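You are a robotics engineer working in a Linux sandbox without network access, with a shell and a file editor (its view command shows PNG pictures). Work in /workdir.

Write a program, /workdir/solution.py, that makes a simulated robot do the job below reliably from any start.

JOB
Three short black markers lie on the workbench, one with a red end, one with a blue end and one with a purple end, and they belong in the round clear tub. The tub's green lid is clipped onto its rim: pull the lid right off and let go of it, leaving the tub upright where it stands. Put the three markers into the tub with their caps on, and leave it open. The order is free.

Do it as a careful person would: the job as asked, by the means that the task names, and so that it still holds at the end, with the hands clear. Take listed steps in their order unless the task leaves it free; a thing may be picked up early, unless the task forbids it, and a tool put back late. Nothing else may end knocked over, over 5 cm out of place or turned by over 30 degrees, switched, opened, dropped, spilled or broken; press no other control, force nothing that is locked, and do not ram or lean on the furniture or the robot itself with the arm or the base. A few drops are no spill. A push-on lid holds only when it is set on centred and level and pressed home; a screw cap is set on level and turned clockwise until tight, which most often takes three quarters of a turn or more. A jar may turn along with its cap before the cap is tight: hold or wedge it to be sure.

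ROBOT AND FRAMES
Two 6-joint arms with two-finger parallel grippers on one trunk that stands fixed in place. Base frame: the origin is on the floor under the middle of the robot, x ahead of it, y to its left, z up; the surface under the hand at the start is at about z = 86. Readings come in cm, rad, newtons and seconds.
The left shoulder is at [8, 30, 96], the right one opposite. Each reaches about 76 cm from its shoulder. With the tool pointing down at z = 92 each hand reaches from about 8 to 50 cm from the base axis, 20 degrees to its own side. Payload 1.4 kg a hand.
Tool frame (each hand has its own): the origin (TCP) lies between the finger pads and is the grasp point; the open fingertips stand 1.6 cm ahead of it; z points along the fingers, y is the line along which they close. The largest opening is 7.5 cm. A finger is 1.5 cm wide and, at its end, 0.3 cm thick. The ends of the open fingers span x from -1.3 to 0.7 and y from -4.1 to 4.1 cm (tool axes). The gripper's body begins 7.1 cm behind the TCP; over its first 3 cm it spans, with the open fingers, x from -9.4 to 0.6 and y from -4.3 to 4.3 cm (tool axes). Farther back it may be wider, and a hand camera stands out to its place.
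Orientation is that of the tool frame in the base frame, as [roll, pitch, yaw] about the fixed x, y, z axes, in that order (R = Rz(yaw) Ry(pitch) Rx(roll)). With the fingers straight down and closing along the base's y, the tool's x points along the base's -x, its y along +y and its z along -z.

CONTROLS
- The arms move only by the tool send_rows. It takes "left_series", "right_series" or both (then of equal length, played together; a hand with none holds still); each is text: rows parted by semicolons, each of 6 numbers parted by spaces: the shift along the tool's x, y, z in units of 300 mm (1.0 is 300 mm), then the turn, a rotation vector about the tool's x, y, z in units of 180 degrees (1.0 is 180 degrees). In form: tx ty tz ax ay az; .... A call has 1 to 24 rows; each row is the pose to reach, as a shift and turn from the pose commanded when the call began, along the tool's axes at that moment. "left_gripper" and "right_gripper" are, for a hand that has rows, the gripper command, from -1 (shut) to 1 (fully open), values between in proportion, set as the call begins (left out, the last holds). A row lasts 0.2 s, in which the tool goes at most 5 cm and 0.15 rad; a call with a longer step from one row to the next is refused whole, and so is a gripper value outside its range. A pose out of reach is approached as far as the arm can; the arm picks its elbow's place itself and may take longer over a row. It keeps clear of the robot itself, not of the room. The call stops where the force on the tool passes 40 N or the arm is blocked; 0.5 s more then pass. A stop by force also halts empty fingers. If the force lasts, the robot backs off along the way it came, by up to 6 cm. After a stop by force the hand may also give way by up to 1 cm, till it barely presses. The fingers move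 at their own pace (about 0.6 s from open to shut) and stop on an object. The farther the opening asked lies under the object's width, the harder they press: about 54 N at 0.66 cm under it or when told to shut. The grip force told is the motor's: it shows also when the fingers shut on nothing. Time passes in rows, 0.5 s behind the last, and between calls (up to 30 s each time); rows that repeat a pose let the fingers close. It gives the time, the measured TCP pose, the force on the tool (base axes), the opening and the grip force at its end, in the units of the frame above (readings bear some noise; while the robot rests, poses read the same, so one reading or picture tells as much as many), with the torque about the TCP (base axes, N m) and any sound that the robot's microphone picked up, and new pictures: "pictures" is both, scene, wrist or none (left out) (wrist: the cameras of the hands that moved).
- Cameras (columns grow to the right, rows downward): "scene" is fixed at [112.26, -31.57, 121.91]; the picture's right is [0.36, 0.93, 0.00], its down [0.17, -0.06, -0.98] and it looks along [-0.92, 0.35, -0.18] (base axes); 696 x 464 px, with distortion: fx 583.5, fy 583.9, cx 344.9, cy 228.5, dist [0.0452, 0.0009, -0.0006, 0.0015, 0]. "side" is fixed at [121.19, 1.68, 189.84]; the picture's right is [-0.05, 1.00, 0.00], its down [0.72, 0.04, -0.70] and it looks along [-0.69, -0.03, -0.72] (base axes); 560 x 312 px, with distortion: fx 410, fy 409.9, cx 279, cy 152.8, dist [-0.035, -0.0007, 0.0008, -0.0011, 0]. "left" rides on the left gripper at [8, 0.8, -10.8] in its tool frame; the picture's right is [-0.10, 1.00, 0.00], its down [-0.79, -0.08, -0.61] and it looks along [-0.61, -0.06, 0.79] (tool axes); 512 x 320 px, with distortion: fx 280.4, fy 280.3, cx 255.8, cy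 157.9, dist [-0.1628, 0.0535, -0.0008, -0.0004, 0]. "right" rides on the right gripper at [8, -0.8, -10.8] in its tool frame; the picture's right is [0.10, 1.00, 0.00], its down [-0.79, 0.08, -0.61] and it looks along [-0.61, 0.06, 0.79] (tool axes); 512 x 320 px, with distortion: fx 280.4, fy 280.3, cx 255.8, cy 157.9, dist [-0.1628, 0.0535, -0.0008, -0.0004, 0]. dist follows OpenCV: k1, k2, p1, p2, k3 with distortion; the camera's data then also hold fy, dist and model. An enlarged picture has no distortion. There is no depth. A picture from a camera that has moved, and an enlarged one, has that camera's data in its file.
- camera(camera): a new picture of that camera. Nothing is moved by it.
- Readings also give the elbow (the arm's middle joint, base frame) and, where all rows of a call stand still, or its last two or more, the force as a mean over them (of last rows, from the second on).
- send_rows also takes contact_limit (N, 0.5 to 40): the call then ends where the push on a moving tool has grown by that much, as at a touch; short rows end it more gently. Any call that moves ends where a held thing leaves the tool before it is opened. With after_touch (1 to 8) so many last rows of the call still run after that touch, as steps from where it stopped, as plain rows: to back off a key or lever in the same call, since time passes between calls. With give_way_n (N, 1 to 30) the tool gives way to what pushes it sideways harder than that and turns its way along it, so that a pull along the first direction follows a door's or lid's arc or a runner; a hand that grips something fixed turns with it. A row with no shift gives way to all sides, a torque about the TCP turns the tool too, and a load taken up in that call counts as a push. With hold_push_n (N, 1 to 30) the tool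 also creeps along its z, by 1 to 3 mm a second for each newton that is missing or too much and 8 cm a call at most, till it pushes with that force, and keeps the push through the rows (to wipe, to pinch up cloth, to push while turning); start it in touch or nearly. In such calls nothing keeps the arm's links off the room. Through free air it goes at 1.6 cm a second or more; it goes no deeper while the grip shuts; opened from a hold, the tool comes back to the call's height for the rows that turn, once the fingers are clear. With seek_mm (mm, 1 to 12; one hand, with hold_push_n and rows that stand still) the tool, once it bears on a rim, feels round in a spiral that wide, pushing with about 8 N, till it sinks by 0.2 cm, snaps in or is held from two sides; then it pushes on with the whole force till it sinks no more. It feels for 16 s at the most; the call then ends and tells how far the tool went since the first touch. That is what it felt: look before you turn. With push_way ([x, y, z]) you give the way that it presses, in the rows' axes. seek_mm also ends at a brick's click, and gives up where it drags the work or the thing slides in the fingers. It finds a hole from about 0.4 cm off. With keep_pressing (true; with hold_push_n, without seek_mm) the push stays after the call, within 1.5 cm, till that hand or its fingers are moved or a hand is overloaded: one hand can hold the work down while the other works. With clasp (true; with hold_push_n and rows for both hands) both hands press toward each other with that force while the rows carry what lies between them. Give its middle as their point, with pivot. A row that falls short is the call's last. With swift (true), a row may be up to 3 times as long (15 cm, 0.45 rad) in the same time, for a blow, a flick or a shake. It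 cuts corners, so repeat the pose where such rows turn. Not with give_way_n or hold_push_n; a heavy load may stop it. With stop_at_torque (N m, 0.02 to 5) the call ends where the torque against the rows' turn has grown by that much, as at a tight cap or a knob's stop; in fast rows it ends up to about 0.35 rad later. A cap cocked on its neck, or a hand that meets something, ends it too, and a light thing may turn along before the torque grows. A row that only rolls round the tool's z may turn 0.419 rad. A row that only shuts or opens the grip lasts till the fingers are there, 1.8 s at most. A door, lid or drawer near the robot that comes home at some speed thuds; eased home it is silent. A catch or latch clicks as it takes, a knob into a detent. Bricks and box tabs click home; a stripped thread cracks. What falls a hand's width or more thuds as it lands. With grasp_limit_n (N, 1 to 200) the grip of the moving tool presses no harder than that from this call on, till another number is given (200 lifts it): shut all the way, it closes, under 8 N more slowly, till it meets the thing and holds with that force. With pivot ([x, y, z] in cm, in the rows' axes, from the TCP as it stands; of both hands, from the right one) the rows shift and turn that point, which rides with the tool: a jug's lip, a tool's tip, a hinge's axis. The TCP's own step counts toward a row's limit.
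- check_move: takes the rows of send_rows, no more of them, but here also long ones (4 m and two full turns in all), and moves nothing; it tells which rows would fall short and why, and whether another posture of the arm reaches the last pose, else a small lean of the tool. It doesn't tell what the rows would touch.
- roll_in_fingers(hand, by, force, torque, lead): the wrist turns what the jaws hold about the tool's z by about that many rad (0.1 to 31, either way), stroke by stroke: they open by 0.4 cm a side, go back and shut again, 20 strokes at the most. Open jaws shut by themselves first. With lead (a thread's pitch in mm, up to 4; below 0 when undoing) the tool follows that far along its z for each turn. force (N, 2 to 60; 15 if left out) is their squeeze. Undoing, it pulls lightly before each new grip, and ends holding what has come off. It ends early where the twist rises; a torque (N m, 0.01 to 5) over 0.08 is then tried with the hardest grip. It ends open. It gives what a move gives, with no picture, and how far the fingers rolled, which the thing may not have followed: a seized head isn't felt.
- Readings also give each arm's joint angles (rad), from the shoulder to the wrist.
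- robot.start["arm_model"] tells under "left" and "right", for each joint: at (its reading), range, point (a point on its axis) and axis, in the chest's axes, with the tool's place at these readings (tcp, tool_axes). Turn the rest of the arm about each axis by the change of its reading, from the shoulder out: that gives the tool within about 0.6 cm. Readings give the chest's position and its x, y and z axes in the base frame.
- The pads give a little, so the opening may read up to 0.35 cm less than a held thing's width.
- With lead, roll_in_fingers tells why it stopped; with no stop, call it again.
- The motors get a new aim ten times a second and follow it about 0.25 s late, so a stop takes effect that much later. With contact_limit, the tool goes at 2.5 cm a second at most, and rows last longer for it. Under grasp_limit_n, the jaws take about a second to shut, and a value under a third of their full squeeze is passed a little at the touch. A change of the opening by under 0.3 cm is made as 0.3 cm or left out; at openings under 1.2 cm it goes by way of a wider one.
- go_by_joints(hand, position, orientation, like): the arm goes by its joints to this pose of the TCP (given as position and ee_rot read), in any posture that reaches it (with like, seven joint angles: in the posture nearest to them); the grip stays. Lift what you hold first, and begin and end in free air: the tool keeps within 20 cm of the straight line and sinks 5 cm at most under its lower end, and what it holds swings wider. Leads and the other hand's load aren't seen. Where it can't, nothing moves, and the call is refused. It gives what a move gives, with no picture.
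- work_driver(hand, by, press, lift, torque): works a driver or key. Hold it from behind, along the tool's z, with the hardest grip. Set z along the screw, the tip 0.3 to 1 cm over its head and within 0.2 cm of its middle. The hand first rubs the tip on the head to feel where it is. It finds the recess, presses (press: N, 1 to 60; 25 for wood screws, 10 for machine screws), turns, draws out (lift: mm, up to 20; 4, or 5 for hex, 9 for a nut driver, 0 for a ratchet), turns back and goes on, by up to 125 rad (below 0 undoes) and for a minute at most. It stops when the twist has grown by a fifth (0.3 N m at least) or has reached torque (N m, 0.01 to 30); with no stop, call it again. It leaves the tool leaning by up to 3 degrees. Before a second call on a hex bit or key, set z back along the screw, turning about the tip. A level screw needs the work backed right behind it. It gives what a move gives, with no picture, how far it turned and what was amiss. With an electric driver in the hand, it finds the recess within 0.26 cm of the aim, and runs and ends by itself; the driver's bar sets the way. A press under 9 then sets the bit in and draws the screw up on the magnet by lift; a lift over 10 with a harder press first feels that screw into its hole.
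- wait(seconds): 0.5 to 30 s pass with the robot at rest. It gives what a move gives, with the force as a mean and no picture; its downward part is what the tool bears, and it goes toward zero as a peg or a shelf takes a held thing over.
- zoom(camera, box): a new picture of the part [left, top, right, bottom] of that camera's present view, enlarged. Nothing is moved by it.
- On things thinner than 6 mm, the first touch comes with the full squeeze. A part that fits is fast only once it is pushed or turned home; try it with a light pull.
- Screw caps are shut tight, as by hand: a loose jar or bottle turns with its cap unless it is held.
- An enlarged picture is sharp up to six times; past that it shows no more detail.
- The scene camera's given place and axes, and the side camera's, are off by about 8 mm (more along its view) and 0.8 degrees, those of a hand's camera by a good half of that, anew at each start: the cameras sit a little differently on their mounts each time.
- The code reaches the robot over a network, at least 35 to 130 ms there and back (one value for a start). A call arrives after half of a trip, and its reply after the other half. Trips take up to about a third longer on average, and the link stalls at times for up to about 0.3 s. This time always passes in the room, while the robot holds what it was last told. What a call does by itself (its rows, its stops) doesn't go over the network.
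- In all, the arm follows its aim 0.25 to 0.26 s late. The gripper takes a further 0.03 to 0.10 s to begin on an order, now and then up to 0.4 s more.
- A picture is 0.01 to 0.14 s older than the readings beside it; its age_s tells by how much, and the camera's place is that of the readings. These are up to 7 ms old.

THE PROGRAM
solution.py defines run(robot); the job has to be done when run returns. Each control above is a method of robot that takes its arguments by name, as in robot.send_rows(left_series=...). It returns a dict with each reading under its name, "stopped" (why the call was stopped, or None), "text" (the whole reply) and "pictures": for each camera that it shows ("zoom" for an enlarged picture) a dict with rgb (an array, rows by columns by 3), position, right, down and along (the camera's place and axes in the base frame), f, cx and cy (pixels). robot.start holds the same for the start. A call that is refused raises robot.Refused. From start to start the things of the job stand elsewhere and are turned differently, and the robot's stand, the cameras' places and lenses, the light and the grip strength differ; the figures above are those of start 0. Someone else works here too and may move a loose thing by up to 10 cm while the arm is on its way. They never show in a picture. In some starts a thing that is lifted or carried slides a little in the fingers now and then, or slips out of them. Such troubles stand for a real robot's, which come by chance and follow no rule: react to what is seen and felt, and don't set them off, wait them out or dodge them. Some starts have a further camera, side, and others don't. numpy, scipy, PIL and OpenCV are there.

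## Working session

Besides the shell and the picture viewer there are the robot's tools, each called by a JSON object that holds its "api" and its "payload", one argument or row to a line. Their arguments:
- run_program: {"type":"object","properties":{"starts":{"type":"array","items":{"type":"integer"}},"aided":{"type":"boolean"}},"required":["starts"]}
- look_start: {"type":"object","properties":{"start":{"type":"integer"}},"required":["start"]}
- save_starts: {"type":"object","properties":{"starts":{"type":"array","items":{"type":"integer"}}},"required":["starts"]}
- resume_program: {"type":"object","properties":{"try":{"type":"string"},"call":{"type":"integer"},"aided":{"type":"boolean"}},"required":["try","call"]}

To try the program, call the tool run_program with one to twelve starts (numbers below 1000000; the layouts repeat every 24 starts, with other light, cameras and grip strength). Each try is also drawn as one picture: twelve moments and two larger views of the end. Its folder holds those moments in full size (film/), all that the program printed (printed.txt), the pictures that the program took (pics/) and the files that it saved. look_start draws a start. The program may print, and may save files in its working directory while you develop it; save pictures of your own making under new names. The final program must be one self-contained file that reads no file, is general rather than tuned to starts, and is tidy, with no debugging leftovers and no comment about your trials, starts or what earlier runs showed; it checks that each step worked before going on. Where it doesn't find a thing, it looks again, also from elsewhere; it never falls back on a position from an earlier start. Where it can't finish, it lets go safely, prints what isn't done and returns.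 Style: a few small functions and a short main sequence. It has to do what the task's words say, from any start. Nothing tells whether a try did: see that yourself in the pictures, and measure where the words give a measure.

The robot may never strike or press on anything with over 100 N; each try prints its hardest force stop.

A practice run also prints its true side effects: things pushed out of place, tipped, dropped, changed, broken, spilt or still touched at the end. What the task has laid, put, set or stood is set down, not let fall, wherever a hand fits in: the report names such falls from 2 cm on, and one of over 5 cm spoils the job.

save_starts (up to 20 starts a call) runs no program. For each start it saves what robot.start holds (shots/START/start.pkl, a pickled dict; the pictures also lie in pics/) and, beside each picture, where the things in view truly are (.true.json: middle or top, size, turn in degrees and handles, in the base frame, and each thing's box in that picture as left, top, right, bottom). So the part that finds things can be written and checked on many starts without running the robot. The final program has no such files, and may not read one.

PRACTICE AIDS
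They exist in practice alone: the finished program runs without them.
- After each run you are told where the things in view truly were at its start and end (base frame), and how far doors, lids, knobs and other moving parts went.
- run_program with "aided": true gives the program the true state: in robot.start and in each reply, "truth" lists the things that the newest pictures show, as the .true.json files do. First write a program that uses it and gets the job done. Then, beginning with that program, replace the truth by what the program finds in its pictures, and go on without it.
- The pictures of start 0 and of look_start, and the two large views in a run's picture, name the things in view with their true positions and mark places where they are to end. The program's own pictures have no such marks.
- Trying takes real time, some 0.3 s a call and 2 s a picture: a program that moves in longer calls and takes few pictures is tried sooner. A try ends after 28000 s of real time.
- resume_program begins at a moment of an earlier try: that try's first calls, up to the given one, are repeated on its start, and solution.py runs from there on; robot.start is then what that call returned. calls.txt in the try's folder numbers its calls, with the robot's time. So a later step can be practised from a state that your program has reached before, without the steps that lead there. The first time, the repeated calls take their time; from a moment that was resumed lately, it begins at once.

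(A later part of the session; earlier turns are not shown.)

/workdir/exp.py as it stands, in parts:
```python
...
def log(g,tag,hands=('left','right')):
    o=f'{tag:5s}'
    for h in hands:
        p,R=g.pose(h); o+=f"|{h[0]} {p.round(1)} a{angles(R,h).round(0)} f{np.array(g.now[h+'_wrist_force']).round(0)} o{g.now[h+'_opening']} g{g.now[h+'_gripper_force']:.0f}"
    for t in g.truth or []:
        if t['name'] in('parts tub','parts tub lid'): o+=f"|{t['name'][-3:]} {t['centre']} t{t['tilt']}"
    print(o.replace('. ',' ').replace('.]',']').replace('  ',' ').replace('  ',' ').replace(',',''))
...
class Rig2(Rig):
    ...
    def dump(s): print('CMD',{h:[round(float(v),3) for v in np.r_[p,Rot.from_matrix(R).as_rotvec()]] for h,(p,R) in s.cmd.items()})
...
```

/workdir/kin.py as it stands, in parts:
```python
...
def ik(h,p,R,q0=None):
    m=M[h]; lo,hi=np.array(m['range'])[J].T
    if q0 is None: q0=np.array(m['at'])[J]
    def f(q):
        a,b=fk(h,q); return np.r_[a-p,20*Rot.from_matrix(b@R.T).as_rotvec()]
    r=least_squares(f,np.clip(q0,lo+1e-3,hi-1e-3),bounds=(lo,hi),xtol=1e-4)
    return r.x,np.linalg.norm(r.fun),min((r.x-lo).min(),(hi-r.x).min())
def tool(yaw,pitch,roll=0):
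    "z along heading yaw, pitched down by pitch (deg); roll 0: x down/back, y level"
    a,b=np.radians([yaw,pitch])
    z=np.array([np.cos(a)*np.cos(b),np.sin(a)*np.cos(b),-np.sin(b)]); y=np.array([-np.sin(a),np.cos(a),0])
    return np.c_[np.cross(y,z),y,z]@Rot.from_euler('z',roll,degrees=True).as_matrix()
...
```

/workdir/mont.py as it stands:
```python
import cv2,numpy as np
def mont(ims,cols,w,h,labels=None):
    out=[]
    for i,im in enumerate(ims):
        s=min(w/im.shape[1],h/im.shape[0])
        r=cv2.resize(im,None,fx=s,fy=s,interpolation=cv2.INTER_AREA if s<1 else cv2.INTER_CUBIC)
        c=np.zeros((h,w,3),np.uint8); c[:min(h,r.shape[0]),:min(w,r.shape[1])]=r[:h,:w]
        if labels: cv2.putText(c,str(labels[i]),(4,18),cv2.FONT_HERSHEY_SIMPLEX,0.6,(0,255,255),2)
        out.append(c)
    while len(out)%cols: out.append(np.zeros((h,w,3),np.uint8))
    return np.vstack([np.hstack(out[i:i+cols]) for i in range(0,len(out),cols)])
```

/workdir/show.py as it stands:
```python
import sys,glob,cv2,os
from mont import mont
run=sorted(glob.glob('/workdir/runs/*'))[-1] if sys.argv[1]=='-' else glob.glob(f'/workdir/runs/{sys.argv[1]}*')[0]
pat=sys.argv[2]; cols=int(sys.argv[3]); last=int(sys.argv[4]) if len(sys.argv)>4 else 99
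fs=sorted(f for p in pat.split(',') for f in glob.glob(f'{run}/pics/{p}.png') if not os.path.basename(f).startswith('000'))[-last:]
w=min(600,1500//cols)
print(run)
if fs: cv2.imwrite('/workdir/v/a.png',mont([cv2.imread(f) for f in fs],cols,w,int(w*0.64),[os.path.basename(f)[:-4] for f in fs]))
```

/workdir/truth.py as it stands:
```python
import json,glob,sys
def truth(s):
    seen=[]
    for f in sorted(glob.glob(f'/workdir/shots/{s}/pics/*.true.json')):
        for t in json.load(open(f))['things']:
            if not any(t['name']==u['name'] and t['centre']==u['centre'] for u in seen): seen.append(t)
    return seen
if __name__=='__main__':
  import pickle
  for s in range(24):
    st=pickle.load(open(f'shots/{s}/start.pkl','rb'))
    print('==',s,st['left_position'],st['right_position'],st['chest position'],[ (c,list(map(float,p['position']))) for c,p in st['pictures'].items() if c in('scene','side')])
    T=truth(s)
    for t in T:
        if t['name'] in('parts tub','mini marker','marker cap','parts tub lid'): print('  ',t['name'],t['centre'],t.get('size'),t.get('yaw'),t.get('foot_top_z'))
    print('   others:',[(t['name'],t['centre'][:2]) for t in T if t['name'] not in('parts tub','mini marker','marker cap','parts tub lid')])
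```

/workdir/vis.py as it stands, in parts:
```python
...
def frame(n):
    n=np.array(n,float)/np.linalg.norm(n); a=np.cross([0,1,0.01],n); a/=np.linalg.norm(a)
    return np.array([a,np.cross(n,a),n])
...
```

View /workdir/v/a.png

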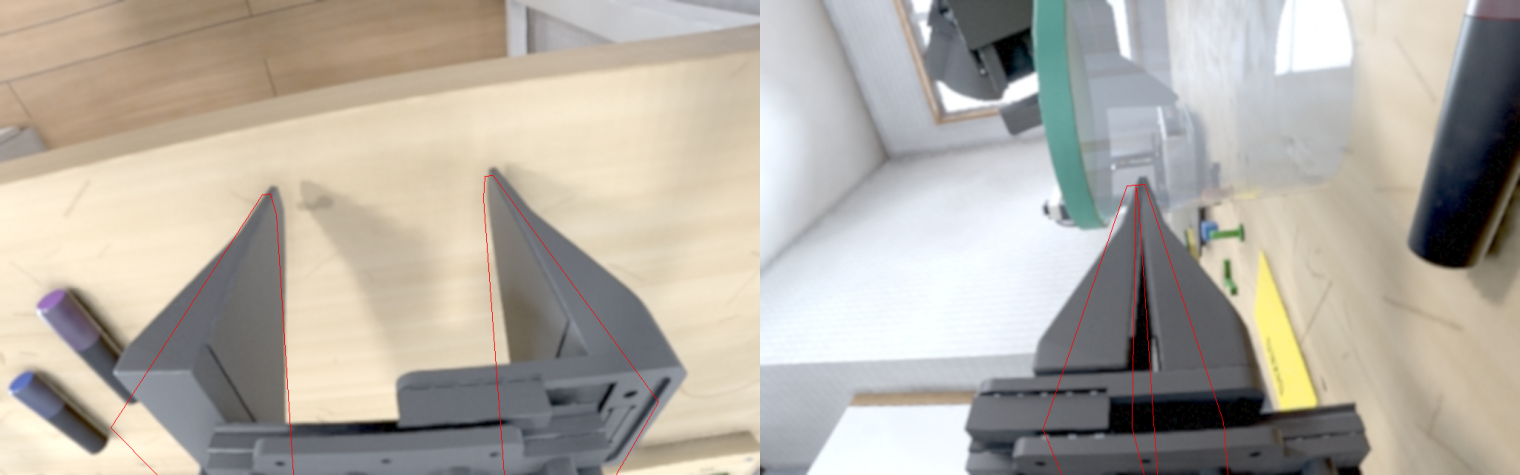

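```bash
mkdir -p /workdir/src; cd /workdir/src; cat > a_core.py <<'E'
"""Pull the lid off the tub, lay it aside and put the three markers in.

Lengths are in cm, forces in N; headings and pitches are in degrees.
"""
import cv2
import numpy as np
from scipy.ndimage import map_coordinates
from scipy.optimize import least_squares
from scipy.spatial.transform import Rotation

HANDS = ("left", "right")
UP = np.array([0.0, 0.0, 1.0])
STILL = np.zeros(3)
TABLE = 86.0
TUB_RIM, TUB_FOOT, TUB_HEIGHT = 5.4, 5.0, 10.9
LID_RADIUS, LID_HEIGHT = 5.85, 1.1
LID_LEVEL = TABLE + TUB_HEIGHT - 0.25
MARKER_LENGTH, MARKER_RADIUS = 8.25, 0.85
FULL_OPENING = 7.5
FINGERTIP = np.array([0.1, 0.0, 1.55])
JOINTS = [0, 1, 3, 4, 5, 6]
JOINT_STIFFNESS = np.array([8000.0] * 3 + [1000.0] * 3)  # N cm / rad


class Unfinished(Exception):
    """A step that could not be done."""


# ---------------------------------------------------------------- geometry

def unit(v):
    return v / np.linalg.norm(v, axis=-1, keepdims=True)


def turn(rotvec):
    return Rotation.from_rotvec(rotvec).as_matrix()


def turn_between(a, b):
    return Rotation.from_matrix(b @ a.T).as_rotvec()


def tilt_to(normal):
    """The smallest rotation that takes the vertical to this normal."""
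    return turn(np.cross(UP, unit(normal)))


def ahead(heading):
    return np.array([np.cos(np.radians(heading)), np.sin(np.radians(heading)), 0.0])


def attitude(heading, pitch, roll=0):
    """Tool axes with the fingers along a heading, pitched down, then rolled."""
    return Rotation.from_euler("ZYZ", [heading, 90 + pitch, roll], degrees=True).as_matrix()


def ring(radius, height, start=0.0, end=2 * np.pi, count=40):
    a = np.linspace(start, end, count)
    return np.c_[radius * np.cos(a), radius * np.sin(a), np.full(count, height)]


# ---------------------------------------------------------------- the robot

class Arm:
    """Kinematics of one arm."""

    def __init__(self, model, chest):
        self.rest, self.limits, self.axes, self.points = (
            np.array(model[key], float)[JOINTS] for key in ("at", "range", "axis", "point"))
        self.points += chest
        self.tcp = np.array(model["tcp"]) + chest
        self.tool = np.array(model["tool_axes"]).T

    def forward(self, angles):
        """The tool's position, axes and Jacobian at these joint angles."""
        rot, shift, joints = np.eye(3), np.zeros(3), []
        for axis, point, angle in zip(self.axes, self.points, angles - self.rest):
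            joints.append((rot @ axis, rot @ point + shift))
            step = cv2.Rodrigues(axis * angle)[0]
            shift = shift + rot @ (point - step @ point)
            rot = rot @ step
        position = rot @ self.tcp + shift
        axes, points = map(np.array, zip(*joints))
        return position, rot @ self.tool, np.c_[np.cross(axes, position - points), axes].T

    def solve(self, position, rot):
        """Joint angles for a pose, or None where it is out of reach."""
        angles, weight = self.rest.copy(), np.array([1, 1, 1, 20, 20, 20.0])
        for _ in range(40):
            p, r, jac = self.forward(angles)
            miss = weight * np.r_[position - p, turn_between(r, rot)]
            if np.linalg.norm(miss) < 0.05:
                return angles
            jac = weight[:, None] * jac
            step = np.linalg.solve(jac.T @ jac + np.eye(6), jac.T @ miss)
            angles = np.clip(angles + step * min(1, 0.4 / np.abs(step).max()), *self.limits.T)
        return None

    def reaches(self, *poses, margin=0.12):
        """Whether all these poses keep that far (rad) from the joints' ends."""
        for pose in poses:
            angles = self.solve(*pose)
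            if angles is None or np.abs(angles[:, None] - self.limits).min() < margin:
                return False
        return True


class Rig:
    """The robot, commanded in the base frame."""

    def __init__(self, robot):
        self.robot, self.now = robot, dict(robot.start)
        chest = np.array(self.now["chest position"])
        self.arms = {h: Arm(self.now["arm_model"][h], chest) for h in HANDS}
        self.fixed_cameras = [c for c in self.now["pictures"] if c not in HANDS]
        self.aim = {h: self.pose(h)[1] for h in HANDS}
        self.mount = {h: np.zeros(3) for h in HANDS}

    def call(self, name, **arguments):
        reply = getattr(self.robot, name)(**arguments)
        self.now.update(reply)
        if reply.get("stopped"):
            self.aim = {h: self.pose(h)[1] for h in HANDS}
        return reply

    def pose(self, hand):
        rot = Rotation.from_euler("xyz", self.now[hand + "_ee_rot"]).as_matrix()
        return np.array(self.now[hand + "_position"]), rot

    def force(self, hand):
        return np.array(self.now[hand + "_wrist_force"])

    def opening(self, hand):
        return self.now[hand + "_opening"]

    def miss(self, hand, goal):
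        """The shift and turn from where the hand is to a goal pose."""
        position, rot = self.pose(hand)
        return goal[0] - position, turn_between(rot, goal[1])

    def give(self, hand, force):
        """The shift and turn of the command that make the fingertips push so."""
        angles = np.array(self.now[hand + "_joint angles"])[JOINTS]
        _, rot, jac = self.arms[hand].forward(angles)
        wrench = np.r_[force, np.cross(rot @ FINGERTIP, force)]
        return np.split(jac @ (jac.T @ wrench / JOINT_STIFFNESS), 2)

    def move(self, steps, pace=3.0, hold=1, opening=None, **options):
        """Shift and turn the hands, {hand: (shift, turn)}; True if not stopped."""
        count = max(max(np.linalg.norm(d) / pace, np.linalg.norm(r) / min(0.12, pace / 15))
                    for d, r in steps.values())
        count = int(np.clip(np.ceil(count), 1, 24 - hold))
        for hand, (shift, rotvec) in steps.items():
            row = np.r_[shift @ self.aim[hand] / 30, rotvec @ self.aim[hand] / np.pi]
            options[hand + "_series"] = "; ".join(
                " ".join(f"{v:.5f}" for v in row * min(1, (i + 1) / count))
                for i in range(count + hold))
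            if opening is not None:
                options[hand + "_gripper"] = 2 * opening / FULL_OPENING - 1
            self.aim[hand] = turn(rotvec) @ self.aim[hand]
        return not self.call("send_rows", **options).get("stopped")

    def shift(self, hand, shift, **options):
        return self.move({hand: (shift, STILL)}, **options)

    def grip(self, hand, opening, hold=2, **options):
        return self.shift(hand, STILL, hold=hold, opening=opening, **options)

    def reach(self, hand, goal, within=0.5, tries=4, **options):
        """Go straight to a pose, and make up for what the soft joints fall short."""
        for _ in range(tries):
            if not self.move({hand: self.miss(hand, goal)}, **options):
                return False
            shift, rotvec = self.miss(hand, goal)
            if np.linalg.norm(np.r_[shift, 5 * rotvec]) < within:
                break
        return True

    def swing(self, hand, goal):
        """Go by the joints to a pose in free air."""
        angles = self.arms[hand].solve(*goal)
        if angles is None:
            raise Unfinished(f"the {hand} hand cannot reach {goal[0].round()}")
        self.call("go_by_joints", hand=hand, position=goal[0].tolist(),
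                  orientation=Rotation.from_matrix(goal[1]).as_euler("xyz").tolist(),
                  like=np.insert(angles, 2, 0.0).tolist())
        self.aim[hand] = goal[1]

    def look(self, camera):
        view = View(self.call("camera", camera=camera)["pictures"][camera])
        if camera in HANDS:
            view.ride_on(self.pose(camera), self.mount[camera], self.opening(camera))
        return view


E
cat > b_view.py <<'E'
# ---------------------------------------------------------------- pictures

FINGER_HULL = np.array([[0.6, 0, 1.6], [-1.3, 0, 1.0], [-8, 0, -6], [0.6, 0, -6],
                        [0.6, 0.35, 1.6], [0.6, 2.9, -4.5], [0.6, 3.2, -6], [-8, 3.2, -6]])
FINGER_END = np.array([[0.6, 0.75, -1.2], [0.6, 0.53, 0.2], [0.6, 0.3, 1.55], [0.6, 0, 1.55],
                       [-0.3, 0, 1.55], [-0.65, 0, 1.33], [-1.2, 0, 0.68]])
PALM = np.array([[x, y, -5.2] for x in (0.8, -9) for y in (-7, 0, 7)] +
                [[3.5, y, -8.0] for y in (-7, 0, 7)])


def finger(points, side, opening):
    return (points + [0, opening / 2, 0]) * [1, side, 1]


class View:
    """A picture with its camera; clear marks what the own hand does not hide."""

    def __init__(self, picture):
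        self.rgb = picture["rgb"].astype(np.float32)
        self.eye = np.array(picture["position"], float)
        self.axes = np.array([picture[key] for key in ("right", "down", "along")], float)
        self.f = picture["f"]
        self.matrix = np.array([[self.f, 0, picture["cx"]],
                                [0, picture.get("fy", self.f), picture["cy"]], [0, 0, 1.0]])
        self.dist = np.array(picture.get("dist", np.zeros(5)), float)
        self.clear = np.zeros(self.rgb.shape[:2], np.uint8)
        self.clear[3:-3, 3:-3] = 1

    def ride_on(self, pose, mount, opening):
        position, rot = pose
        self.eye = self.eye + rot @ mount
        for hull in (finger(FINGER_HULL, -1, opening), finger(FINGER_HULL, 1, opening), PALM):
            outline = cv2.convexHull(self.project(position + hull @ rot.T).astype(np.int32))
            cv2.fillConvexPoly(self.clear, outline, 0)
            cv2.polylines(self.clear, [outline], True, 0, 5)

    def project(self, points):
        local = (np.reshape(points, (-1, 3)) - self.eye) @ self.axes.T
        depth = np.maximum(local[:, 2], 0.5 * np.hypot(local[:, 0], local[:, 1]) + 1e-3)
        flat = local[:, :2] / depth[:, None]
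        r2 = (flat ** 2).sum(1, keepdims=True)
        bent = flat * (1 + self.dist[0] * r2 + self.dist[1] * r2 ** 2)
        pixels = bent * np.diag(self.matrix)[:2] + self.matrix[:2, 2]
        return pixels.reshape(np.shape(points)[:-1] + (2,))

    def rays(self, pixels):
        flat = cv2.undistortPointsIter(np.reshape(pixels, (-1, 1, 2)).astype(float), self.matrix,
                                       self.dist, None, None, (3, 30, 1e-7))[:, 0]
        return unit(np.c_[flat, np.ones(len(flat))] @ self.axes)

    def on_level(self, pixels, height):
        rays = self.rays(pixels)
        return self.eye + rays * (height - self.eye[2]) / rays[:, 2:]


def sample(image, pixels):
    return map_coordinates(image, [pixels[..., 1], pixels[..., 0]], order=1)


def densify(line, count):
    """Points along a picture's polyline, with the normals to their left."""
    length = np.r_[0, np.cumsum(np.linalg.norm(np.diff(line, axis=0), axis=1))]
    at = np.linspace(0, length[-1], count)
    points = np.c_[np.interp(at, length, line[:, 0]), np.interp(at, length, line[:, 1])]
    return points, unit(np.gradient(points, axis=0)) @ [[0, -1], [1, 0]]


def mount_error(view, pose):
    """How far the hand camera sits off its given place, from the open fingertips."""
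    position, rot = pose
    light = cv2.GaussianBlur(np.log(view.rgb[..., 0] + 15), (0, 0), 0.8)
    shifts = np.mgrid[-24:24.1:0.5, -24:24.1:0.5].reshape(2, -1).T
    tips, seen = [], []
    for side in (-1, 1):
        end = position + finger(FINGER_END, side, FULL_OPENING) @ rot.T
        points, normals = densify(view.project(end), 50)
        places, out = points + shifts[:, None], -side * normals
        edge = np.tanh(2 * (sample(light, places + out) - sample(light, places - out)))
        tips.append(end[2])
        seen.append(view.project(end[2]) + shifts[edge.mean(1).argmax()])
    fit = least_squares(lambda m: (view.project(np.array(tips) - rot @ m) - seen).ravel(), STILL)
    return fit.x if np.linalg.norm(fit.x) < 1.6 and fit.cost < 4 else None


E
cat > c_lid.py <<'E'
# ---------------------------------------------------------------- seeing the lid

def green_blobs(view):
    """The outlines of the green patches, the largest first."""
    r, g, b = cv2.GaussianBlur(view.rgb, (0, 0), 0.7).transpose(2, 0, 1)
    green = np.where((b > 0.5 * g) & (b < 1.1 * g), (g - r) / (g + r + 20), 0)
    mask = (cv2.resize(green, None, fx=3, fy=3) > 0.17).astype(np.uint8)
    blobs = cv2.findContours(mask, cv2.RETR_EXTERNAL, cv2.CHAIN_APPROX_NONE)[0]
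    blobs = sorted((c for c in blobs if cv2.contourArea(c) > 1000), key=cv2.contourArea)
    return [(c[:, 0] - 1.0) / 3 for c in blobs[::-1]]


def lid_outline(centre, normal, eye):
    rot = tilt_to(normal)
    x, y, z = (eye - centre) @ rot
    middle, half = np.arctan2(y, x), np.arccos(min(0.999, LID_RADIUS / np.hypot(x, y)))
    end = middle - half + (2 * np.pi if z > LID_HEIGHT / 2 else 0)
    return centre + np.vstack([
        ring(LID_RADIUS, -LID_HEIGHT / 2, middle - half, middle + half),
        ring(LID_RADIUS - 0.03, LID_HEIGHT / 2 - 0.03, middle + half, end)]) @ rot.T


def signed_distance(points, polygon):
    edge, to = np.roll(polygon, -1, 0) - polygon, points[:, None] - polygon
    along = np.clip((to * edge).sum(2) / ((edge ** 2).sum(1) + 1e-9), 0, 1)
    distance = np.linalg.norm(to - along[..., None] * edge, axis=2).min(1)
    crossed = (((to[..., 1] > 0) != (to[..., 1] > edge[:, 1]))
               & (to[..., 0] < to[..., 1] * edge[:, 0] / (edge[:, 1] + 1e-12)))
    return np.where(crossed.sum(1) % 2, -distance, distance)


def fit_lid(view, pixels, guess):
    """The lid's centre and normal from its outline, and the share of it that fits."""
    rays = view.rays(pixels)
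    facing = Rotation.align_vectors([UP], [rays.mean(0)])[0].as_matrix()

    def flat(directions):
        local = unit(directions) @ facing.T
        return view.f * local[:, :2] / np.maximum(local[:, 2:], 0.05)

    def misfit(x):
        outline = lid_outline(x[:3], np.r_[x[3:], 1], view.eye)
        return np.r_[signed_distance(flat(rays), flat(outline - view.eye)),
                     0.1 * (x[:3] - guess), 6 * x[3:]]

    fits = []
    for rise in (0, -1, 1):
        x = np.r_[guess + rise * UP, 0, 0]
        for scale in (30, 4, 1):
            fit = least_squares(misfit, x, loss="cauchy", f_scale=scale,
                                x_scale=[1, 1, 1, 0.1, 0.1], max_nfev=20)
            x = fit.x
        fits.append(fit)
    best = min(fits, key=lambda fit: fit.cost)
    return best.x[:3], unit(np.r_[best.x[3:], 1]), np.mean(np.abs(best.fun[:-5]) < 1.3)


def see_lid(view, guess=None):
    """The centre and normal of the lid in this view, or None."""
    for outline in green_blobs(view)[:2]:
        pixels = outline[::max(1, len(outline) // 130)]
        pixels = pixels[sample(view.clear, pixels) > 0]
        if len(pixels) < 40:
            continue
        rays = view.rays(pixels)
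        span = np.arccos((rays @ rays.T).min())
        by_size = view.eye + unit(rays.mean(0)) * LID_RADIUS / np.sin(span / 2)
        for start in ([] if guess is None else [guess]) + [by_size]:
            centre, normal, share = fit_lid(view, pixels, start)
            if share > 0.55 and TABLE - 4 < centre[2] < LID_LEVEL + 12:
                return centre, normal
    return None


E
cd ..; cat > dv.py <<'E'
import glob,json,pickle,time
for f in sorted(glob.glob('/workdir/src/[a-y]_*.py')): exec(compile(open(f).read(),f,'exec'))
from mont import mont
from truth import truth
np.set_printoptions(precision=2,suppress=True,linewidth=200)
def start(s): return pickle.load(open(f'/workdir/shots/{s}/start.pkl','rb'))
def pose_of(st,h): return np.array(st[h+'_position']),Rotation.from_euler('xyz',st[h+'_ee_rot']).as_matrix()
def bgr(v,k=1): return cv2.resize(np.clip(v.rgb[:,:,::-1],0,255).astype(np.uint8),None,fx=k,fy=k,interpolation=cv2.INTER_CUBIC)
def dots(im,v,X,k=1,col=(0,0,255),r=1):
    for u in v.project(np.array(X).reshape(-1,3)): cv2.circle(im,(int((u[0]+.5)*k),int((u[1]+.5)*k)),r,col,-1)
def load(run,name):
    f=sorted(glob.glob(f'/workdir/runs/{run}*/pics/{name}*.png'))[0]
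    P=json.load(open(f[:-3]+'json')); P['rgb']=cv2.imread(f)[:,:,::-1].copy(); return View(P)
E
cat > t5.py <<'E'
from dv import *
import kin
print(np.abs(attitude(33,25,-90)-kin.tool(33,25,-90)).max())
st=start(0); a=Arm(st['arm_model']['left'],np.array([0,0,96.])); t=time.time(); q=a.solve(np.array([50,-5,95.]),attitude(-85,0,-90)); print(q,kin.ik('left',np.array([50,-5,95.]),attitude(-85,0,-90)),time.time()-t)
ms=[]
for s in range(24):
    st=start(s); c=np.array([t for t in truth(s) if t['name']=='parts tub lid'][0]['centre']); o=f'{s} '
    for h in HANDS:
        m=mount_error(View(st['pictures'][h]),pose_of(st,h)); o+=f' {h[0]} {m}'
        if m is not None: ms.append(m)
    for cam in('scene','side'):
        if cam in st['pictures']:
            t=time.time(); r=see_lid(View(st['pictures'][cam])); o+=f' | {cam} '+('None' if r is None else f'{r[0]-c} {np.degrees(r[1][:2]).round()}')+f' {time.time()-t:.1f}s'
    print(o)
print(np.mean(ms,0),np.std(ms,0))
E
python t5.py
```

```text
1.6653345369377348e-16
[ 0.37  0.96  1.56 -0.94  0.45  1.57] (array([ 0.37,  0.96,  1.55, -0.94,  0.45,  1.57]), np.float64(2.8917163555142425e-08), np.float64(0.41942787801294934)) 0.01596212387084961
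0  l [-0.12 -0.17 -0.33] r [ 0.37  0.27 -0.62] | scene [1.91 0.82 2.  ] [-1. -1.] 0.3s | side [-3.2  -1.01 -5.12] [ 1. -2.] 0.2s
1  l [-0.01  0.26  0.13] r [-0.54  0.36  0.45] | scene [-1.59  0.4   0.09] [ 1. -0.] 0.3s | side [-0.62 -2.57 -4.74] [2. 8.] 0.5s
2  l [-0.54  0.25  0.04] r [ 0.26 -0.25  0.24] | scene [-3.62  4.38 -2.89] [ 0. -1.] 0.6s | side [-2.94 -3.13 -3.55] [-1.  3.] 0.3s
3  l [0.77 0.18 0.07] r [-0.48  0.01  0.38] | scene [ 1.28 -1.66  0.42] [-1.  1.] 0.3s | side [ 2.34 -2.44 -4.16] [-0. -0.] 0.2s
4  l [ 0.06 -0.14  0.41] r [-0.96  0.11  0.62] | scene [-1.89 -0.39  0.24] [ 2. -1.] 0.3s | side [ 0.44  1.14 -2.2 ] [4. 3.] 0.7s
5  l [0.11 0.03 0.38] r [-0.04 -0.01  0.02] | scene [-3.46 -0.25 -0.41] [ 1. -2.] 0.3s | side [-4.43 -6.52 -6.67] [-4.  1.] 0.8s
6  l [0.05 0.34 0.02] r [ 0.22 -0.1  -0.43] | scene [-0.77  0.48 -0.47] [0. 1.] 0.3s | side [-2.26 -0.8  -4.08] [-1.  0.] 0.3s
7  l [0.35 0.25 0.83] r [-0.52  0.24  0.9 ] | scene [-1.1  -0.29  0.01] [ 2. -0.] 0.3s | side [ 3.49  4.76 -8.26] [15. 10.] 0.7s
8  l [-0.34  0.57  0.18] r [ 0.22 -0.21  0.04] | scene [-1.97  1.49 -0.06] [ 2. -2.] 0.3s | side [  8.52   6.71 -11.7 ] [-7. 20.] 0.7s
9  l [-0.17  0.25 -0.21] r [ 0.15 -0.32  0.08] | scene [ 1.71  0.99 -0.06] [-0. -0.] 0.5s | side [-2.83  2.64 -4.03] [-0. -1.] 0.8s
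10  l [-0.25 -0.09  0.33] r [0.22 0.61 0.04] | scene [-0.57 -1.89 -0.45] [1. 1.] 0.4s | side [-1.45 -4.29 -3.96] [-1.  1.] 0.6s
11  l None r [ 0.86  0.21 -0.45] | scene [ 0.31  0.04 -0.3 ] [-0. -1.] 0.2s | side [-1.93 -3.69 -4.6 ] [1. 0.] 0.3s
12  l [ 0.11 -0.22  0.  ] r [-0.15 -0.08 -0.14] | scene [ 0.61 -0.99 -0.88] [-1.  1.] 0.3s | side [-0.05  0.08 -0.3 ] [8. 7.] 0.7s
13  l [-0.76 -0.06  0.5 ] r None | scene [ 2.6  -1.74  0.88] [-1. -0.] 0.2s | side [ 1.78  2.53 -2.44] [11.  7.] 0.7s
14  l [ 0.04 -0.28 -0.3 ] r [ 0.8   0.36 -0.19] | scene [-1.55  1.3  -0.13] [0. 0.] 0.2s | side [-3.93 -9.11 -9.04] [ 7. -0.] 1.2s
15  l [-0.6   0.01  0.42] r [ 0.4   0.39 -0.84] | scene [-0.74  1.1  -1.5 ] [-2. -0.] 0.3s | side [-1.54 -0.91 -2.27] [-1. -1.] 0.3s
16  l [-0.21  0.07  0.5 ] r [-0.22  0.19  0.7 ] | scene [ 1.22 -0.84  0.16] [ 1. -0.] 0.3s | side [-1.48 -4.1  -4.89] [ 1. -1.] 0.4s
17  l [-0.76 -0.07  0.45] r [ 0.04 -0.    0.13] | scene [ 0.44 -0.88  0.3 ] [ 0. -0.] 0.3s | side [-0.16  0.72 -1.43] [ 1. -0.] 0.2s
18  l [-0.73 -0.41  0.6 ] r [ 0.12  0.19 -0.37] | scene [0.3  0.52 1.41] [ 1. -1.] 0.3s | side [ 3.74  3.04 -6.27] [-1.  3.] 0.6s
19  l [ 0.28 -0.38  0.05] r [-0.21 -0.05  0.46] | scene [0.78 0.35 0.52] [-0. -1.] 0.3s | side [-1.07 -0.65 -0.94] [ 4. -7.] 0.5s
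20  l [ 0.3  -0.26  0.19] r [-0.02 -0.05 -0.36] | scene [ 0.04  0.79 -3.73] [ 0. -1.] 0.7s | side [ 4.35  2.51 -5.45] [ 0. -0.] 0.3s
21  l [ 0.02 -0.08 -0.35] r [-0.74 -0.17  1.04] | scene [-1.48  0.36 -0.71] [1. 1.] 0.3s | side [-4.48 -5.96 -5.14] [5. 2.] 0.3s
22  l [0.23 0.32 0.08] r None | scene [-1.4   1.56 -0.9 ] [ 0. -0.] 0.3s | side [ 0.05 -2.69 -4.87] [-0. -1.] 0.2s
23  l [ 0.11  0.09 -0.15] r [ 0.37  0.17 -0.31] | scene [-1.95 -0.37 -1.72] [ 2. -1.] 0.3s | side [ 0.07 -0.4  -1.24] [-1.  1.] 0.4s
[-0.04  0.05  0.12] [0.42 0.24 0.41]
```

```bash
cd /workdir/src; cat > f_open.py <<'E'
# ---------------------------------------------------------------- getting ready

def home(hand, pitch=75):
    return np.array([33.0, 32.0 if hand == "left" else -34.0, 104.0]), attitude(0, pitch)


def get_ready(rig):
    """Lift the open hands and find out how their cameras sit."""
    rig.move({h: (13 * UP - 4 * ahead(0), STILL) for h in HANDS}, opening=FULL_OPENING)
    for hand in HANDS:
        found = []
        for pitch in (70, 80, 60, 90, 75):
            rig.reach(hand, home(hand, pitch), tries=1)
            error = mount_error(rig.look(hand), rig.pose(hand))
            if error is None:
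                continue
            alike = [error] + [e for e in found if np.linalg.norm(e - error) < 0.25]
            found.append(error)
            if len(alike) > 1:
                break
        rig.mount[hand] = np.mean(alike, 0) if found else STILL


# ---------------------------------------------------------------- taking the lid off

def find_lid(rig):
    for camera in rig.fixed_cameras:
        view = rig.look(camera)
        lid = see_lid(view)
        if lid:
            ray = unit(lid[0] - view.eye)
            slide = (LID_LEVEL - lid[0][2]) * ray[2] / (ray[2] ** 2 + 0.1)
            return np.r_[(lid[0] + slide * ray)[:2], LID_LEVEL], UP
    raise Unfinished("the lid was not found")


def beside_lid(lid, rot, tips):
    """The pose that has the fingertips at this offset from the lid, in the lid's axes."""
    level = tilt_to(lid[1])
    return lid[0] + level @ (tips - rot @ FINGERTIP), level @ rot


def cradle_pose(lid, heading, gap=0.0, rise=0.0):
    """The open right fingers against the tub's wall, on either side of it."""
    return beside_lid(lid, attitude(heading, 25), (rise - 3.3) * UP - (3.75 + gap) * ahead(heading))


def edge_pose(lid, headings, gap=0.0, rise=0.0):
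    """The level left fingers, one above the other, at the tub's wall beside the lid's edge."""
    return beside_lid(lid, attitude(headings["left"], 0, -90),
                      rise * UP - (TUB_RIM + gap) * ahead(headings["push"]))


def choose_headings(rig, lid):
    """Headings at which the two hands face each other as nearly as the arms allow."""
    lid = lid[0], UP
    right = next((h for h in range(85, 40, -3) if rig.arms["right"].reaches(
        cradle_pose(lid, h, -1.5), cradle_pose(lid, h, 5), margin=0.15)), None)
    left = next((h for h in range(-105, -55, 3) if rig.arms["left"].reaches(
        *(edge_pose(lid, {"left": h, "push": h}, gap) for gap in (-2.5, 5)), margin=0.22)), None)
    if right is None or left is None:
        raise Unfinished("the tub is out of reach")
    return {"left": left, "right": right, "push": left - np.clip((left - right + 180) / 2, 0, 12)}


def close_in(rig, hand, lid, pose_at, stations):
    """Come up to the lid through these (gap, rise) stations, looking at each."""
    for gap, rise in stations:
        rig.reach(hand, pose_at(lid, gap, rise), within=0.3 + gap / 6)
        seen = see_lid(rig.look(hand), lid[0])
        if seen is None:
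            return None
        lid = seen
    return lid


def squeeze(rig, goals, way, force):
    """Press the hands toward each other, along way, while they keep their poses."""
    for _ in range(14):
        more = np.clip(force - (rig.force("right") - rig.force("left")) @ way / 2, -4, 4)
        if abs(more) < 1.2:
            break
        miss = {h: rig.miss(h, goals[h]) for h in HANDS}
        apart = way * ((miss["left"][0] - miss["right"][0]) @ way) / 2
        steps = {}
        for hand, side in (("left", 1), ("right", -1)):
            shift, rotvec = rig.give(hand, side * more * way)
            steps[hand] = (shift + 0.6 * (miss[hand][0] - side * apart),
                           rotvec + 0.6 * miss[hand][1])
        rig.move(steps, pace=0.6)


E
cat > ../harness.py <<'E'
# ================= dev harness
import pickle,base64,time
np.set_printoptions(precision=1,suppress=True,linewidth=250)
class Dev: calls=0; truth=[]; snaps={}; quiet=False; lines=[]; vars={}
_call=Rig.call
def _dcall(self,name,**k):
    r=_call(self,name,**k); Dev.calls+=1
    for t in r.get('truth') or []:
        if t['name'] in('parts tub','parts tub lid'): Dev.vars[t['name']]=t
    if r.get('truth'): Dev.truth=r['truth']
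    if r.get('stopped'): say('  STOP',r['stopped'][:70])
    for l in r['text'].split('\n'):
        if 'sound' in l or 'heard' in l: say('  ',l[:90])
    return r
Rig.call=_dcall
def say(*a,loud=False):
    s=f'{Dev.calls}: '+' '.join(str(x) for x in a)
    for _ in range(3): s=s.replace('. ',' ').replace('.]',']').replace('  ',' ').replace('[ ','[').replace(',','')
    open('log.txt','a').write(s+'\n')
    if loud: print(s)
def angs(R,h):
    z=R[:,2]; return np.array([np.degrees(np.arctan2(z[1],z[0])),-np.degrees(np.arcsin(z[2])),np.degrees(np.arcsin(R[2,0] if abs(R[2,1])>.7 else R[2,1]))]).round()
def log(rig,tag,hands=HANDS,loud=False):
    o=tag
    for h in hands:
        p,R=rig.pose(h); o+=f"|{h[0]}{p} a{angs(R,h)} f{rig.force(h).round()} o{rig.opening(h):.1f}"
    for n in('parts tub','parts tub lid'):
        t=Dev.vars.get(n)
        if t: o+=f"|{n[-3:]}{t['centre']}t{t['tilt']}"
    say(o,loud=loud)
def snap(rig,tag,**v):
    Dev.snaps[Dev.calls]=dict(rig={k:x for k,x in rig.__dict__.items() if k not in('robot','now','arms')},arms={h:a.__dict__ for h,a in rig.arms.items()},v=v,calls=Dev.calls)
    pickle.dump(Dev.snaps,open('snaps.pkl','wb')); say('SNAP',tag)
def restore(robot):
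    s=pickle.loads(base64.b64decode(SNAP)); rig=Rig.__new__(Rig); rig.__dict__.update(s['rig']); rig.robot=robot; rig.now=dict(robot.start); rig.arms={}
    for h,d in s['arms'].items(): rig.arms[h]=Arm.__new__(Arm); rig.arms[h].__dict__.update(d)
    Dev.calls=s['calls']; return rig,s['v']
_see=see_lid
def see_lid(view,guess=None):
    r=_see(view,guess); say('  see',None if r is None else (r[0],np.degrees(r[1][:2]).round()))
    return r
def zoom_at(rig,c,size=14,cam='scene'):
    if cam not in Dev.vars: Dev.vars[cam]=rig.look(cam)
    v=Dev.vars[cam]; u=v.project(c); w=v.f*size/np.linalg.norm(c-v.eye)/2; H,W=v.clear.shape
    rig.call('zoom',camera=cam,box=[int(x) for x in(max(0,u[0]-1.5*w),max(0,u[1]-w),min(W,u[0]+1.5*w),min(H,u[1]+w))])
E
cd ..; cat > mk.py <<'E'
"mk.py [exp.py [run call]]"
import sys,glob,pickle,base64
s=''.join(open(f).read() for f in sorted(glob.glob('/workdir/src/*.py')))
if len(sys.argv)>1:
    s+=open('/workdir/harness.py').read()
    if len(sys.argv)>2:
        sn=pickle.load(open(glob.glob(f'/workdir/runs/{sys.argv[2]}*/snaps.pkl')[0],'rb'))[int(sys.argv[3])]
        s+=f'SNAP={base64.b64encode(pickle.dumps(sn))!r}\n'
    s+=open(sys.argv[1]).read()
open('/workdir/solution.py','w').write(s.rstrip()+'\n')
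E
cat > x1.py <<'E'
def popped():
    a,b=Dev.vars['parts tub'],Dev.vars['parts tub lid']
    return np.linalg.norm(np.subtract(a['centre'],b['centre']))>5.42
def run(robot):
    rig=Rig(robot); get_ready(rig); say('mount',rig.mount)
    lid=find_lid(rig); H=choose_headings(rig,lid); log(rig,f'H {H}')
    lr=close_in(rig,'right',lid,lambda l,g,r:cradle_pose(l,H['right'],g,r),((7,8),(5,3),(2.5,0))); log(rig,'R')
    goals={'right':cradle_pose(lr,H['right'],-0.3)}
    rig.reach('right',goals['right'],pace=0.8,within=0.25); log(rig,'R in')
    rig.grip('left',0,hold=0)
    ll=close_in(rig,'left',lid,lambda l,g,r:edge_pose(l,H,g,r),((7,6),(4,-1.5),(1.5,-1.5))); log(rig,'L')
    goals['left']=edge_pose(ll,H,0,-1.5)
    rig.reach('left',edge_pose(ll,H,0.7,-1.5),pace=0.8,within=0.15); log(rig,'L near')
    rig.reach('left',goals['left'],pace=0.5,within=0.25,tries=2); log(rig,'L in')
    way=ahead(H['push']); snap(rig,'in',H=H,goals=goals,ll=ll,lr=lr)
    for P in(7,11,15,20,26):
        squeeze(rig,goals,way,P); rig.look('left'); log(rig,f'P{P}')
        for o in(1.3,1.9,2.5,3.1,3.7,4.3):
            rig.grip('left',o); log(rig,'open')
        rig.look('left'); rig.look('right'); zoom_at(rig,lid[0]-3*UP,16); log(rig,'spread')
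        if popped(): log(rig,f'POP at {P}',loud=True); break
        squeeze(rig,goals,way,2); rig.shift('left',-way*1.0); rig.grip('left',0)
        ll=close_in(rig,'left',ll,lambda l,g,r:edge_pose(l,H,g,r),((1.5,-1.5),)); goals['left']=edge_pose(ll,H,0,-1.5)
        rig.reach('left',edge_pose(ll,H,0.7,-1.5),pace=0.8,within=0.15); rig.reach('left',goals['left'],pace=0.5,within=0.25,tries=2); log(rig,'L in')
    snap(rig,'end',H=H,goals=goals,ll=ll,lr=lr)
E
python mk.py x1.py; python -c "import solution"
```

```text
(no output)
```

{"api": "run_program", "payload": {
  "starts": [0],
  "aided": true
}}

```text
start 0: the program ran to its end; ended at 68 s after 65 calls; force stops 0; side effects: tub is still touched; tub/cap is still touched; picture: runs/014_start0/film.png
truly, at the start (base frame, cm): parts tub middle [50.1, -11.9, 91.5], turned 95.0 degrees; mini marker middle [47.3, 0.0, 86.9], turned -90.0 degrees; mini marker middle [53.3, 6.0, 86.9], turned -90.0 degrees; mini marker middle [47.3, 13.0, 86.9], turned -90.0 degrees; marker cap middle [44.3, 13.0, 86.9], turned -90.0 degrees; parts tub lid middle [50.1, -11.9, 96.7], turned 95.0 degrees; thick printed peg middle [65.5, -29.5, 87.5], turned -90.0 degrees; marker cap middle [50.3, 6.0, 86.9], turned -90.0 degrees; printed peg middle [67.0, -24.5, 87.5], turned -90.0 degrees; printed hook middle [68.1, -36.6, 86.4], turned -140.0 degrees; marker cap middle [44.3, 0.0, 86.9], turned -90.0 degrees; model kit runner middle [71.0, 21.0, 86.3], turned -84.0 degrees; model gear middle [72.5, 24.2, 86.3], turned -84.0 degrees; model wheel middle [69.7, 18.3, 86.3], turned -84.0 degrees; bent steel tab middle [72.2, 37.0, 88.7], turned to 40.0 degrees (shut -20.0, open 70.0); index card middle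 [68.0, -11.5, 86.1], turned -94.0 degrees
truly, at the end (base frame, cm): parts tub middle [50.7, -9.0, 91.7], turned 105.0 degrees; mini marker middle [47.3, 0.0, 86.9], turned -90.0 degrees; mini marker middle [53.3, 6.0, 86.9], turned -90.0 degrees; mini marker middle [47.3, 13.0, 86.9], turned -90.0 degrees; parts tub lid middle [50.7, -9.4, 97.4], turned 105.0 degrees; marker cap middle [44.3, 0.0, 86.9], turned -90.0 degrees; marker cap middle [50.3, 6.0, 86.9], turned -90.0 degrees; marker cap middle [44.3, 13.0, 86.9], turned -90.0 degrees; index card middle [68.0, -11.5, 86.1], turned -94.0 degrees; index card middle [68.5, 3.5, 86.1], turned -87.0 degrees; printed peg middle [67.0, -24.5, 87.5], turned -90.0 degrees; thick printed peg middle [65.5, -29.5, 87.5], turned -90.0 degrees; printed base plate middle [78.5, -13.5, 86.6], turned -86.0 degrees; model wheel middle [69.7, 18.3, 86.3], turned -84.0 degrees; printed hook middle [68.1, -36.6, 86.4], turned -140.0 degrees; printed hook middle [75.1, -27.9, 86.4], turned -65.0 degrees
truly, parts that move: bent steel tab turns from -20 (shut) to 70 (open) degrees: 40 at the start, 40 to 40 on the way, 40 at the end
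65: POP at 11|l[49.7 -2.2 96.1] a[-88 -1 3] f[-3 10 2] o4.2|r[49.9 -14.2 95.1] a[84 22 -3] f[1 -9 0] o7.5|tub[50.7 -9.0 91.7]t3|lid[50.7 -9.4 97.4]t8
```

```bash
cd /workdir; cat runs/014*/log.txt; python show.py - '*' 4 16
```

```text
9: mount {'left': array([-0.1 -0.2 -0.3]) 'right': array([0.4 0.3 -0.6])}
10: see (array([51.9 -11 98.7]) array([-1 -1]))
10: H {'left': -87 'right': 85 'push': np.float64(-91.0)}|l[32.8 31.9 104 ] a[-2 79 -0] f[-3 0 -2] o7.5|r[32.9 -33.9 104 ] a[2 79 0] f[-4 1 -3] o7.5|tub[50.1 -11.9 91.5]t0|lid[50.1 -11.9 96.7]t0
12: see (array([50.4 -11.4 97.1]) array([-1 0]))
14: see (array([50.1 -11.7 97.3]) array([-2 -1]))
16: see (array([49.8 -11.3 97.5]) array([-2 -2]))
16: R|l[32.8 31.9 104 ] a[-2 79 -0] f[-3 -1 -2] o7.5|r[49.5 -19.3 94 ] a[85 24 -1] f[5 -2 0] o7.5|tub[50.1 -11.9 91.5]t0|lid[50.1 -11.9 96.7]t0
17: R in|l[32.8 31.9 104 ] a[-2 79 -0] f[-3 -0 -2] o7.5|r[49.7 -16.1 94.8] a[84 23 -2] f[5 -2 0] o7.5|tub[50.3 -10.6 91.5]t0|lid[50.3 -10.6 96.7]t0
20: see (array([47.8 -8.9 98.5]) array([3 1]))
22: see (array([49 -8.3 97.7]) array([3 0]))
24: see (array([47.9 -9.2 97.7]) array([1 -1]))
24: L|l[48.8 0.3 96 ] a[-87 -0 3] f[-6 3 3] o0.0|r[49.6 -16 94.8] a[84 23 -2] f[4 -2 -0] o7.5|tub[50.3 -10.6 91.5]t0|lid[50.3 -10.6 96.7]t0
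26: L near|l[48.1 -1.5 96.2] a[-87 1 1] f[-0 1 -1] o0.0|r[49.6 -16 94.8] a[84 23 -2] f[4 -2 -1] o7.5|tub[50.3 -10.6 91.5]t0|lid[50.3 -10.6 96.7]t0
27: L in|l[47.9 -2.1 96.3] a[-87 1 1] f[-0 0 -2] o0.0|r[49.6 -16 94.8] a[84 23 -2] f[4 -2 1] o7.5|tub[50.3 -10.6 91.5]t0|lid[50.3 -10.6 96.7]t0
27: SNAP in
32: P7|l[48.1 -3 96.8] a[-87 1 1] f[-2 7 0] o0.0|r[49.7 -15.2 95.1] a[84 22 -2] f[4 -8 -0] o7.5|tub[50.4 -9.8 91.8]t4|lid[50.3 -10.2 97.0]t4
33: open|l[48 -3 96.9] a[-87 1 1] f[-2 7 1] o1.3|r[49.7 -15.2 95.1] a[84 23 -3] f[4 -7 0] o7.5|tub[50.5 -9.7 91.9]t6|lid[50.4 -10.2 97.1]t6
34: open|l[48 -3 96.9] a[-88 1 1] f[-3 7 1] o1.8|r[49.7 -15.2 95.1] a[84 23 -3] f[4 -7 -1] o7.5|tub[50.5 -9.7 91.9]t6|lid[50.4 -10.2 97.1]t6
35: open|l[48 -3 96.8] a[-87 1 1] f[-1 7 2] o2.5|r[49.7 -15.1 95.1] a[84 23 -3] f[4 -7 -0] o7.5|tub[50.5 -9.7 92.0]t6|lid[50.4 -10.2 97.2]t6
36: open|l[48 -3 96.8] a[-87 1 1] f[-0 6 1] o3.0|r[49.8 -15.2 95.1] a[84 23 -3] f[4 -7 -1] o7.5|tub[50.5 -9.6 92.1]t7|lid[50.4 -10.3 97.3]t7
37: open|l[47.9 -3 96.8] a[-88 1 1] f[-0 6 -0] o3.6|r[49.8 -15.2 95.1] a[84 23 -3] f[3 -7 -0] o7.5|tub[50.5 -9.6 92.2]t8|lid[50.4 -10.4 97.4]t8
38: open|l[47.9 -3 96.7] a[-88 1 1] f[-1 7 0] o4.2|r[49.8 -15.2 95.1] a[83 23 -3] f[4 -6 -0] o7.5|tub[50.5 -9.6 92.3]t9|lid[50.5 -10.4 97.5]t9
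42: spread|l[47.9 -3 96.7] a[-88 1 1] f[-1 7 0] o4.2|r[49.8 -15.2 95.1] a[83 23 -3] f[4 -6 -0] o7.5|tub[50.5 -9.6 92.3]t9|lid[50.5 -10.4 97.5]t9
47: see (array([49.9 -7.2 97.9]) array([3 2]))
51: L in|l[49.8 -0.5 96.2] a[-87 -1 3] f[-6 2 2] o0.0|r[49.3 -14.8 95 ] a[85 23 -3] f[2 -0 0] o7.5|tub[50.8 -8.8 91.5]t0|lid[50.8 -8.8 96.7]t0
56: P11|l[49.5 -2.1 96.3] a[-88 -1 3] f[-7 12 2] o0.0|r[49.9 -14.2 95.2] a[84 22 -3] f[6 -11 0] o7.5|tub[50.6 -9.1 91.5]t1|lid[50.6 -9.1 96.7]t1
57: open|l[49.5 -2.2 96.3] a[-88 -1 3] f[-6 12 2] o1.3|r[49.9 -14.2 95.2] a[84 22 -3] f[5 -11 0] o7.5|tub[50.6 -9.0 91.7]t3|lid[50.7 -9.2 96.9]t3
58: open|l[49.6 -2.2 96.2] a[-88 -1 2] f[-7 12 1] o1.9|r[49.9 -14.2 95.2] a[84 22 -3] f[5 -11 -1] o7.5|tub[50.7 -9.0 91.7]t3|lid[50.7 -9.2 96.9]t3
59: heard: pop
59: open|l[49.6 -2.2 96.2] a[-88 -1 2] f[-6 11 2] o2.4|r[49.9 -14.2 95.2] a[84 22 -3] f[1 -9 -2] o7.5|tub[50.7 -9.0 91.7]t3|lid[50.7 -9.2 96.9]t3
60: open|l[49.7 -2.2 96.2] a[-88 -1 3] f[-5 12 2] o3.1|r[49.9 -14.2 95.1] a[84 22 -3] f[1 -10 -1] o7.5|tub[50.7 -9.0 91.7]t3|lid[50.7 -9.3 97.1]t4
61: open|l[49.7 -2.2 96.1] a[-88 -1 3] f[-4 10 1] o3.7|r[49.9 -14.2 95.1] a[84 22 -3] f[1 -10 -1] o7.5|tub[50.7 -9.0 91.7]t3|lid[50.7 -9.3 97.2]t6
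62: open|l[49.7 -2.2 96.1] a[-88 -1 3] f[-3 10 2] o4.2|r[49.9 -14.2 95.1] a[84 22 -3] f[1 -9 0] o7.5|tub[50.7 -9.0 91.7]t3|lid[50.7 -9.4 97.4]t8
65: spread|l[49.7 -2.2 96.1] a[-88 -1 3] f[-3 10 2] o4.2|r[49.9 -14.2 95.1] a[84 22 -3] f[1 -9 0] o7.5|tub[50.7 -9.0 91.7]t3|lid[50.7 -9.4 97.4]t8
65: POP at 11|l[49.7 -2.2 96.1] a[-88 -1 3] f[-3 10 2] o4.2|r[49.9 -14.2 95.1] a[84 22 -3] f[1 -9 0] o7.5|tub[50.7 -9.0 91.7]t3|lid[50.7 -9.4 97.4]t8
65: SNAP end
/workdir/runs/014_start0
```

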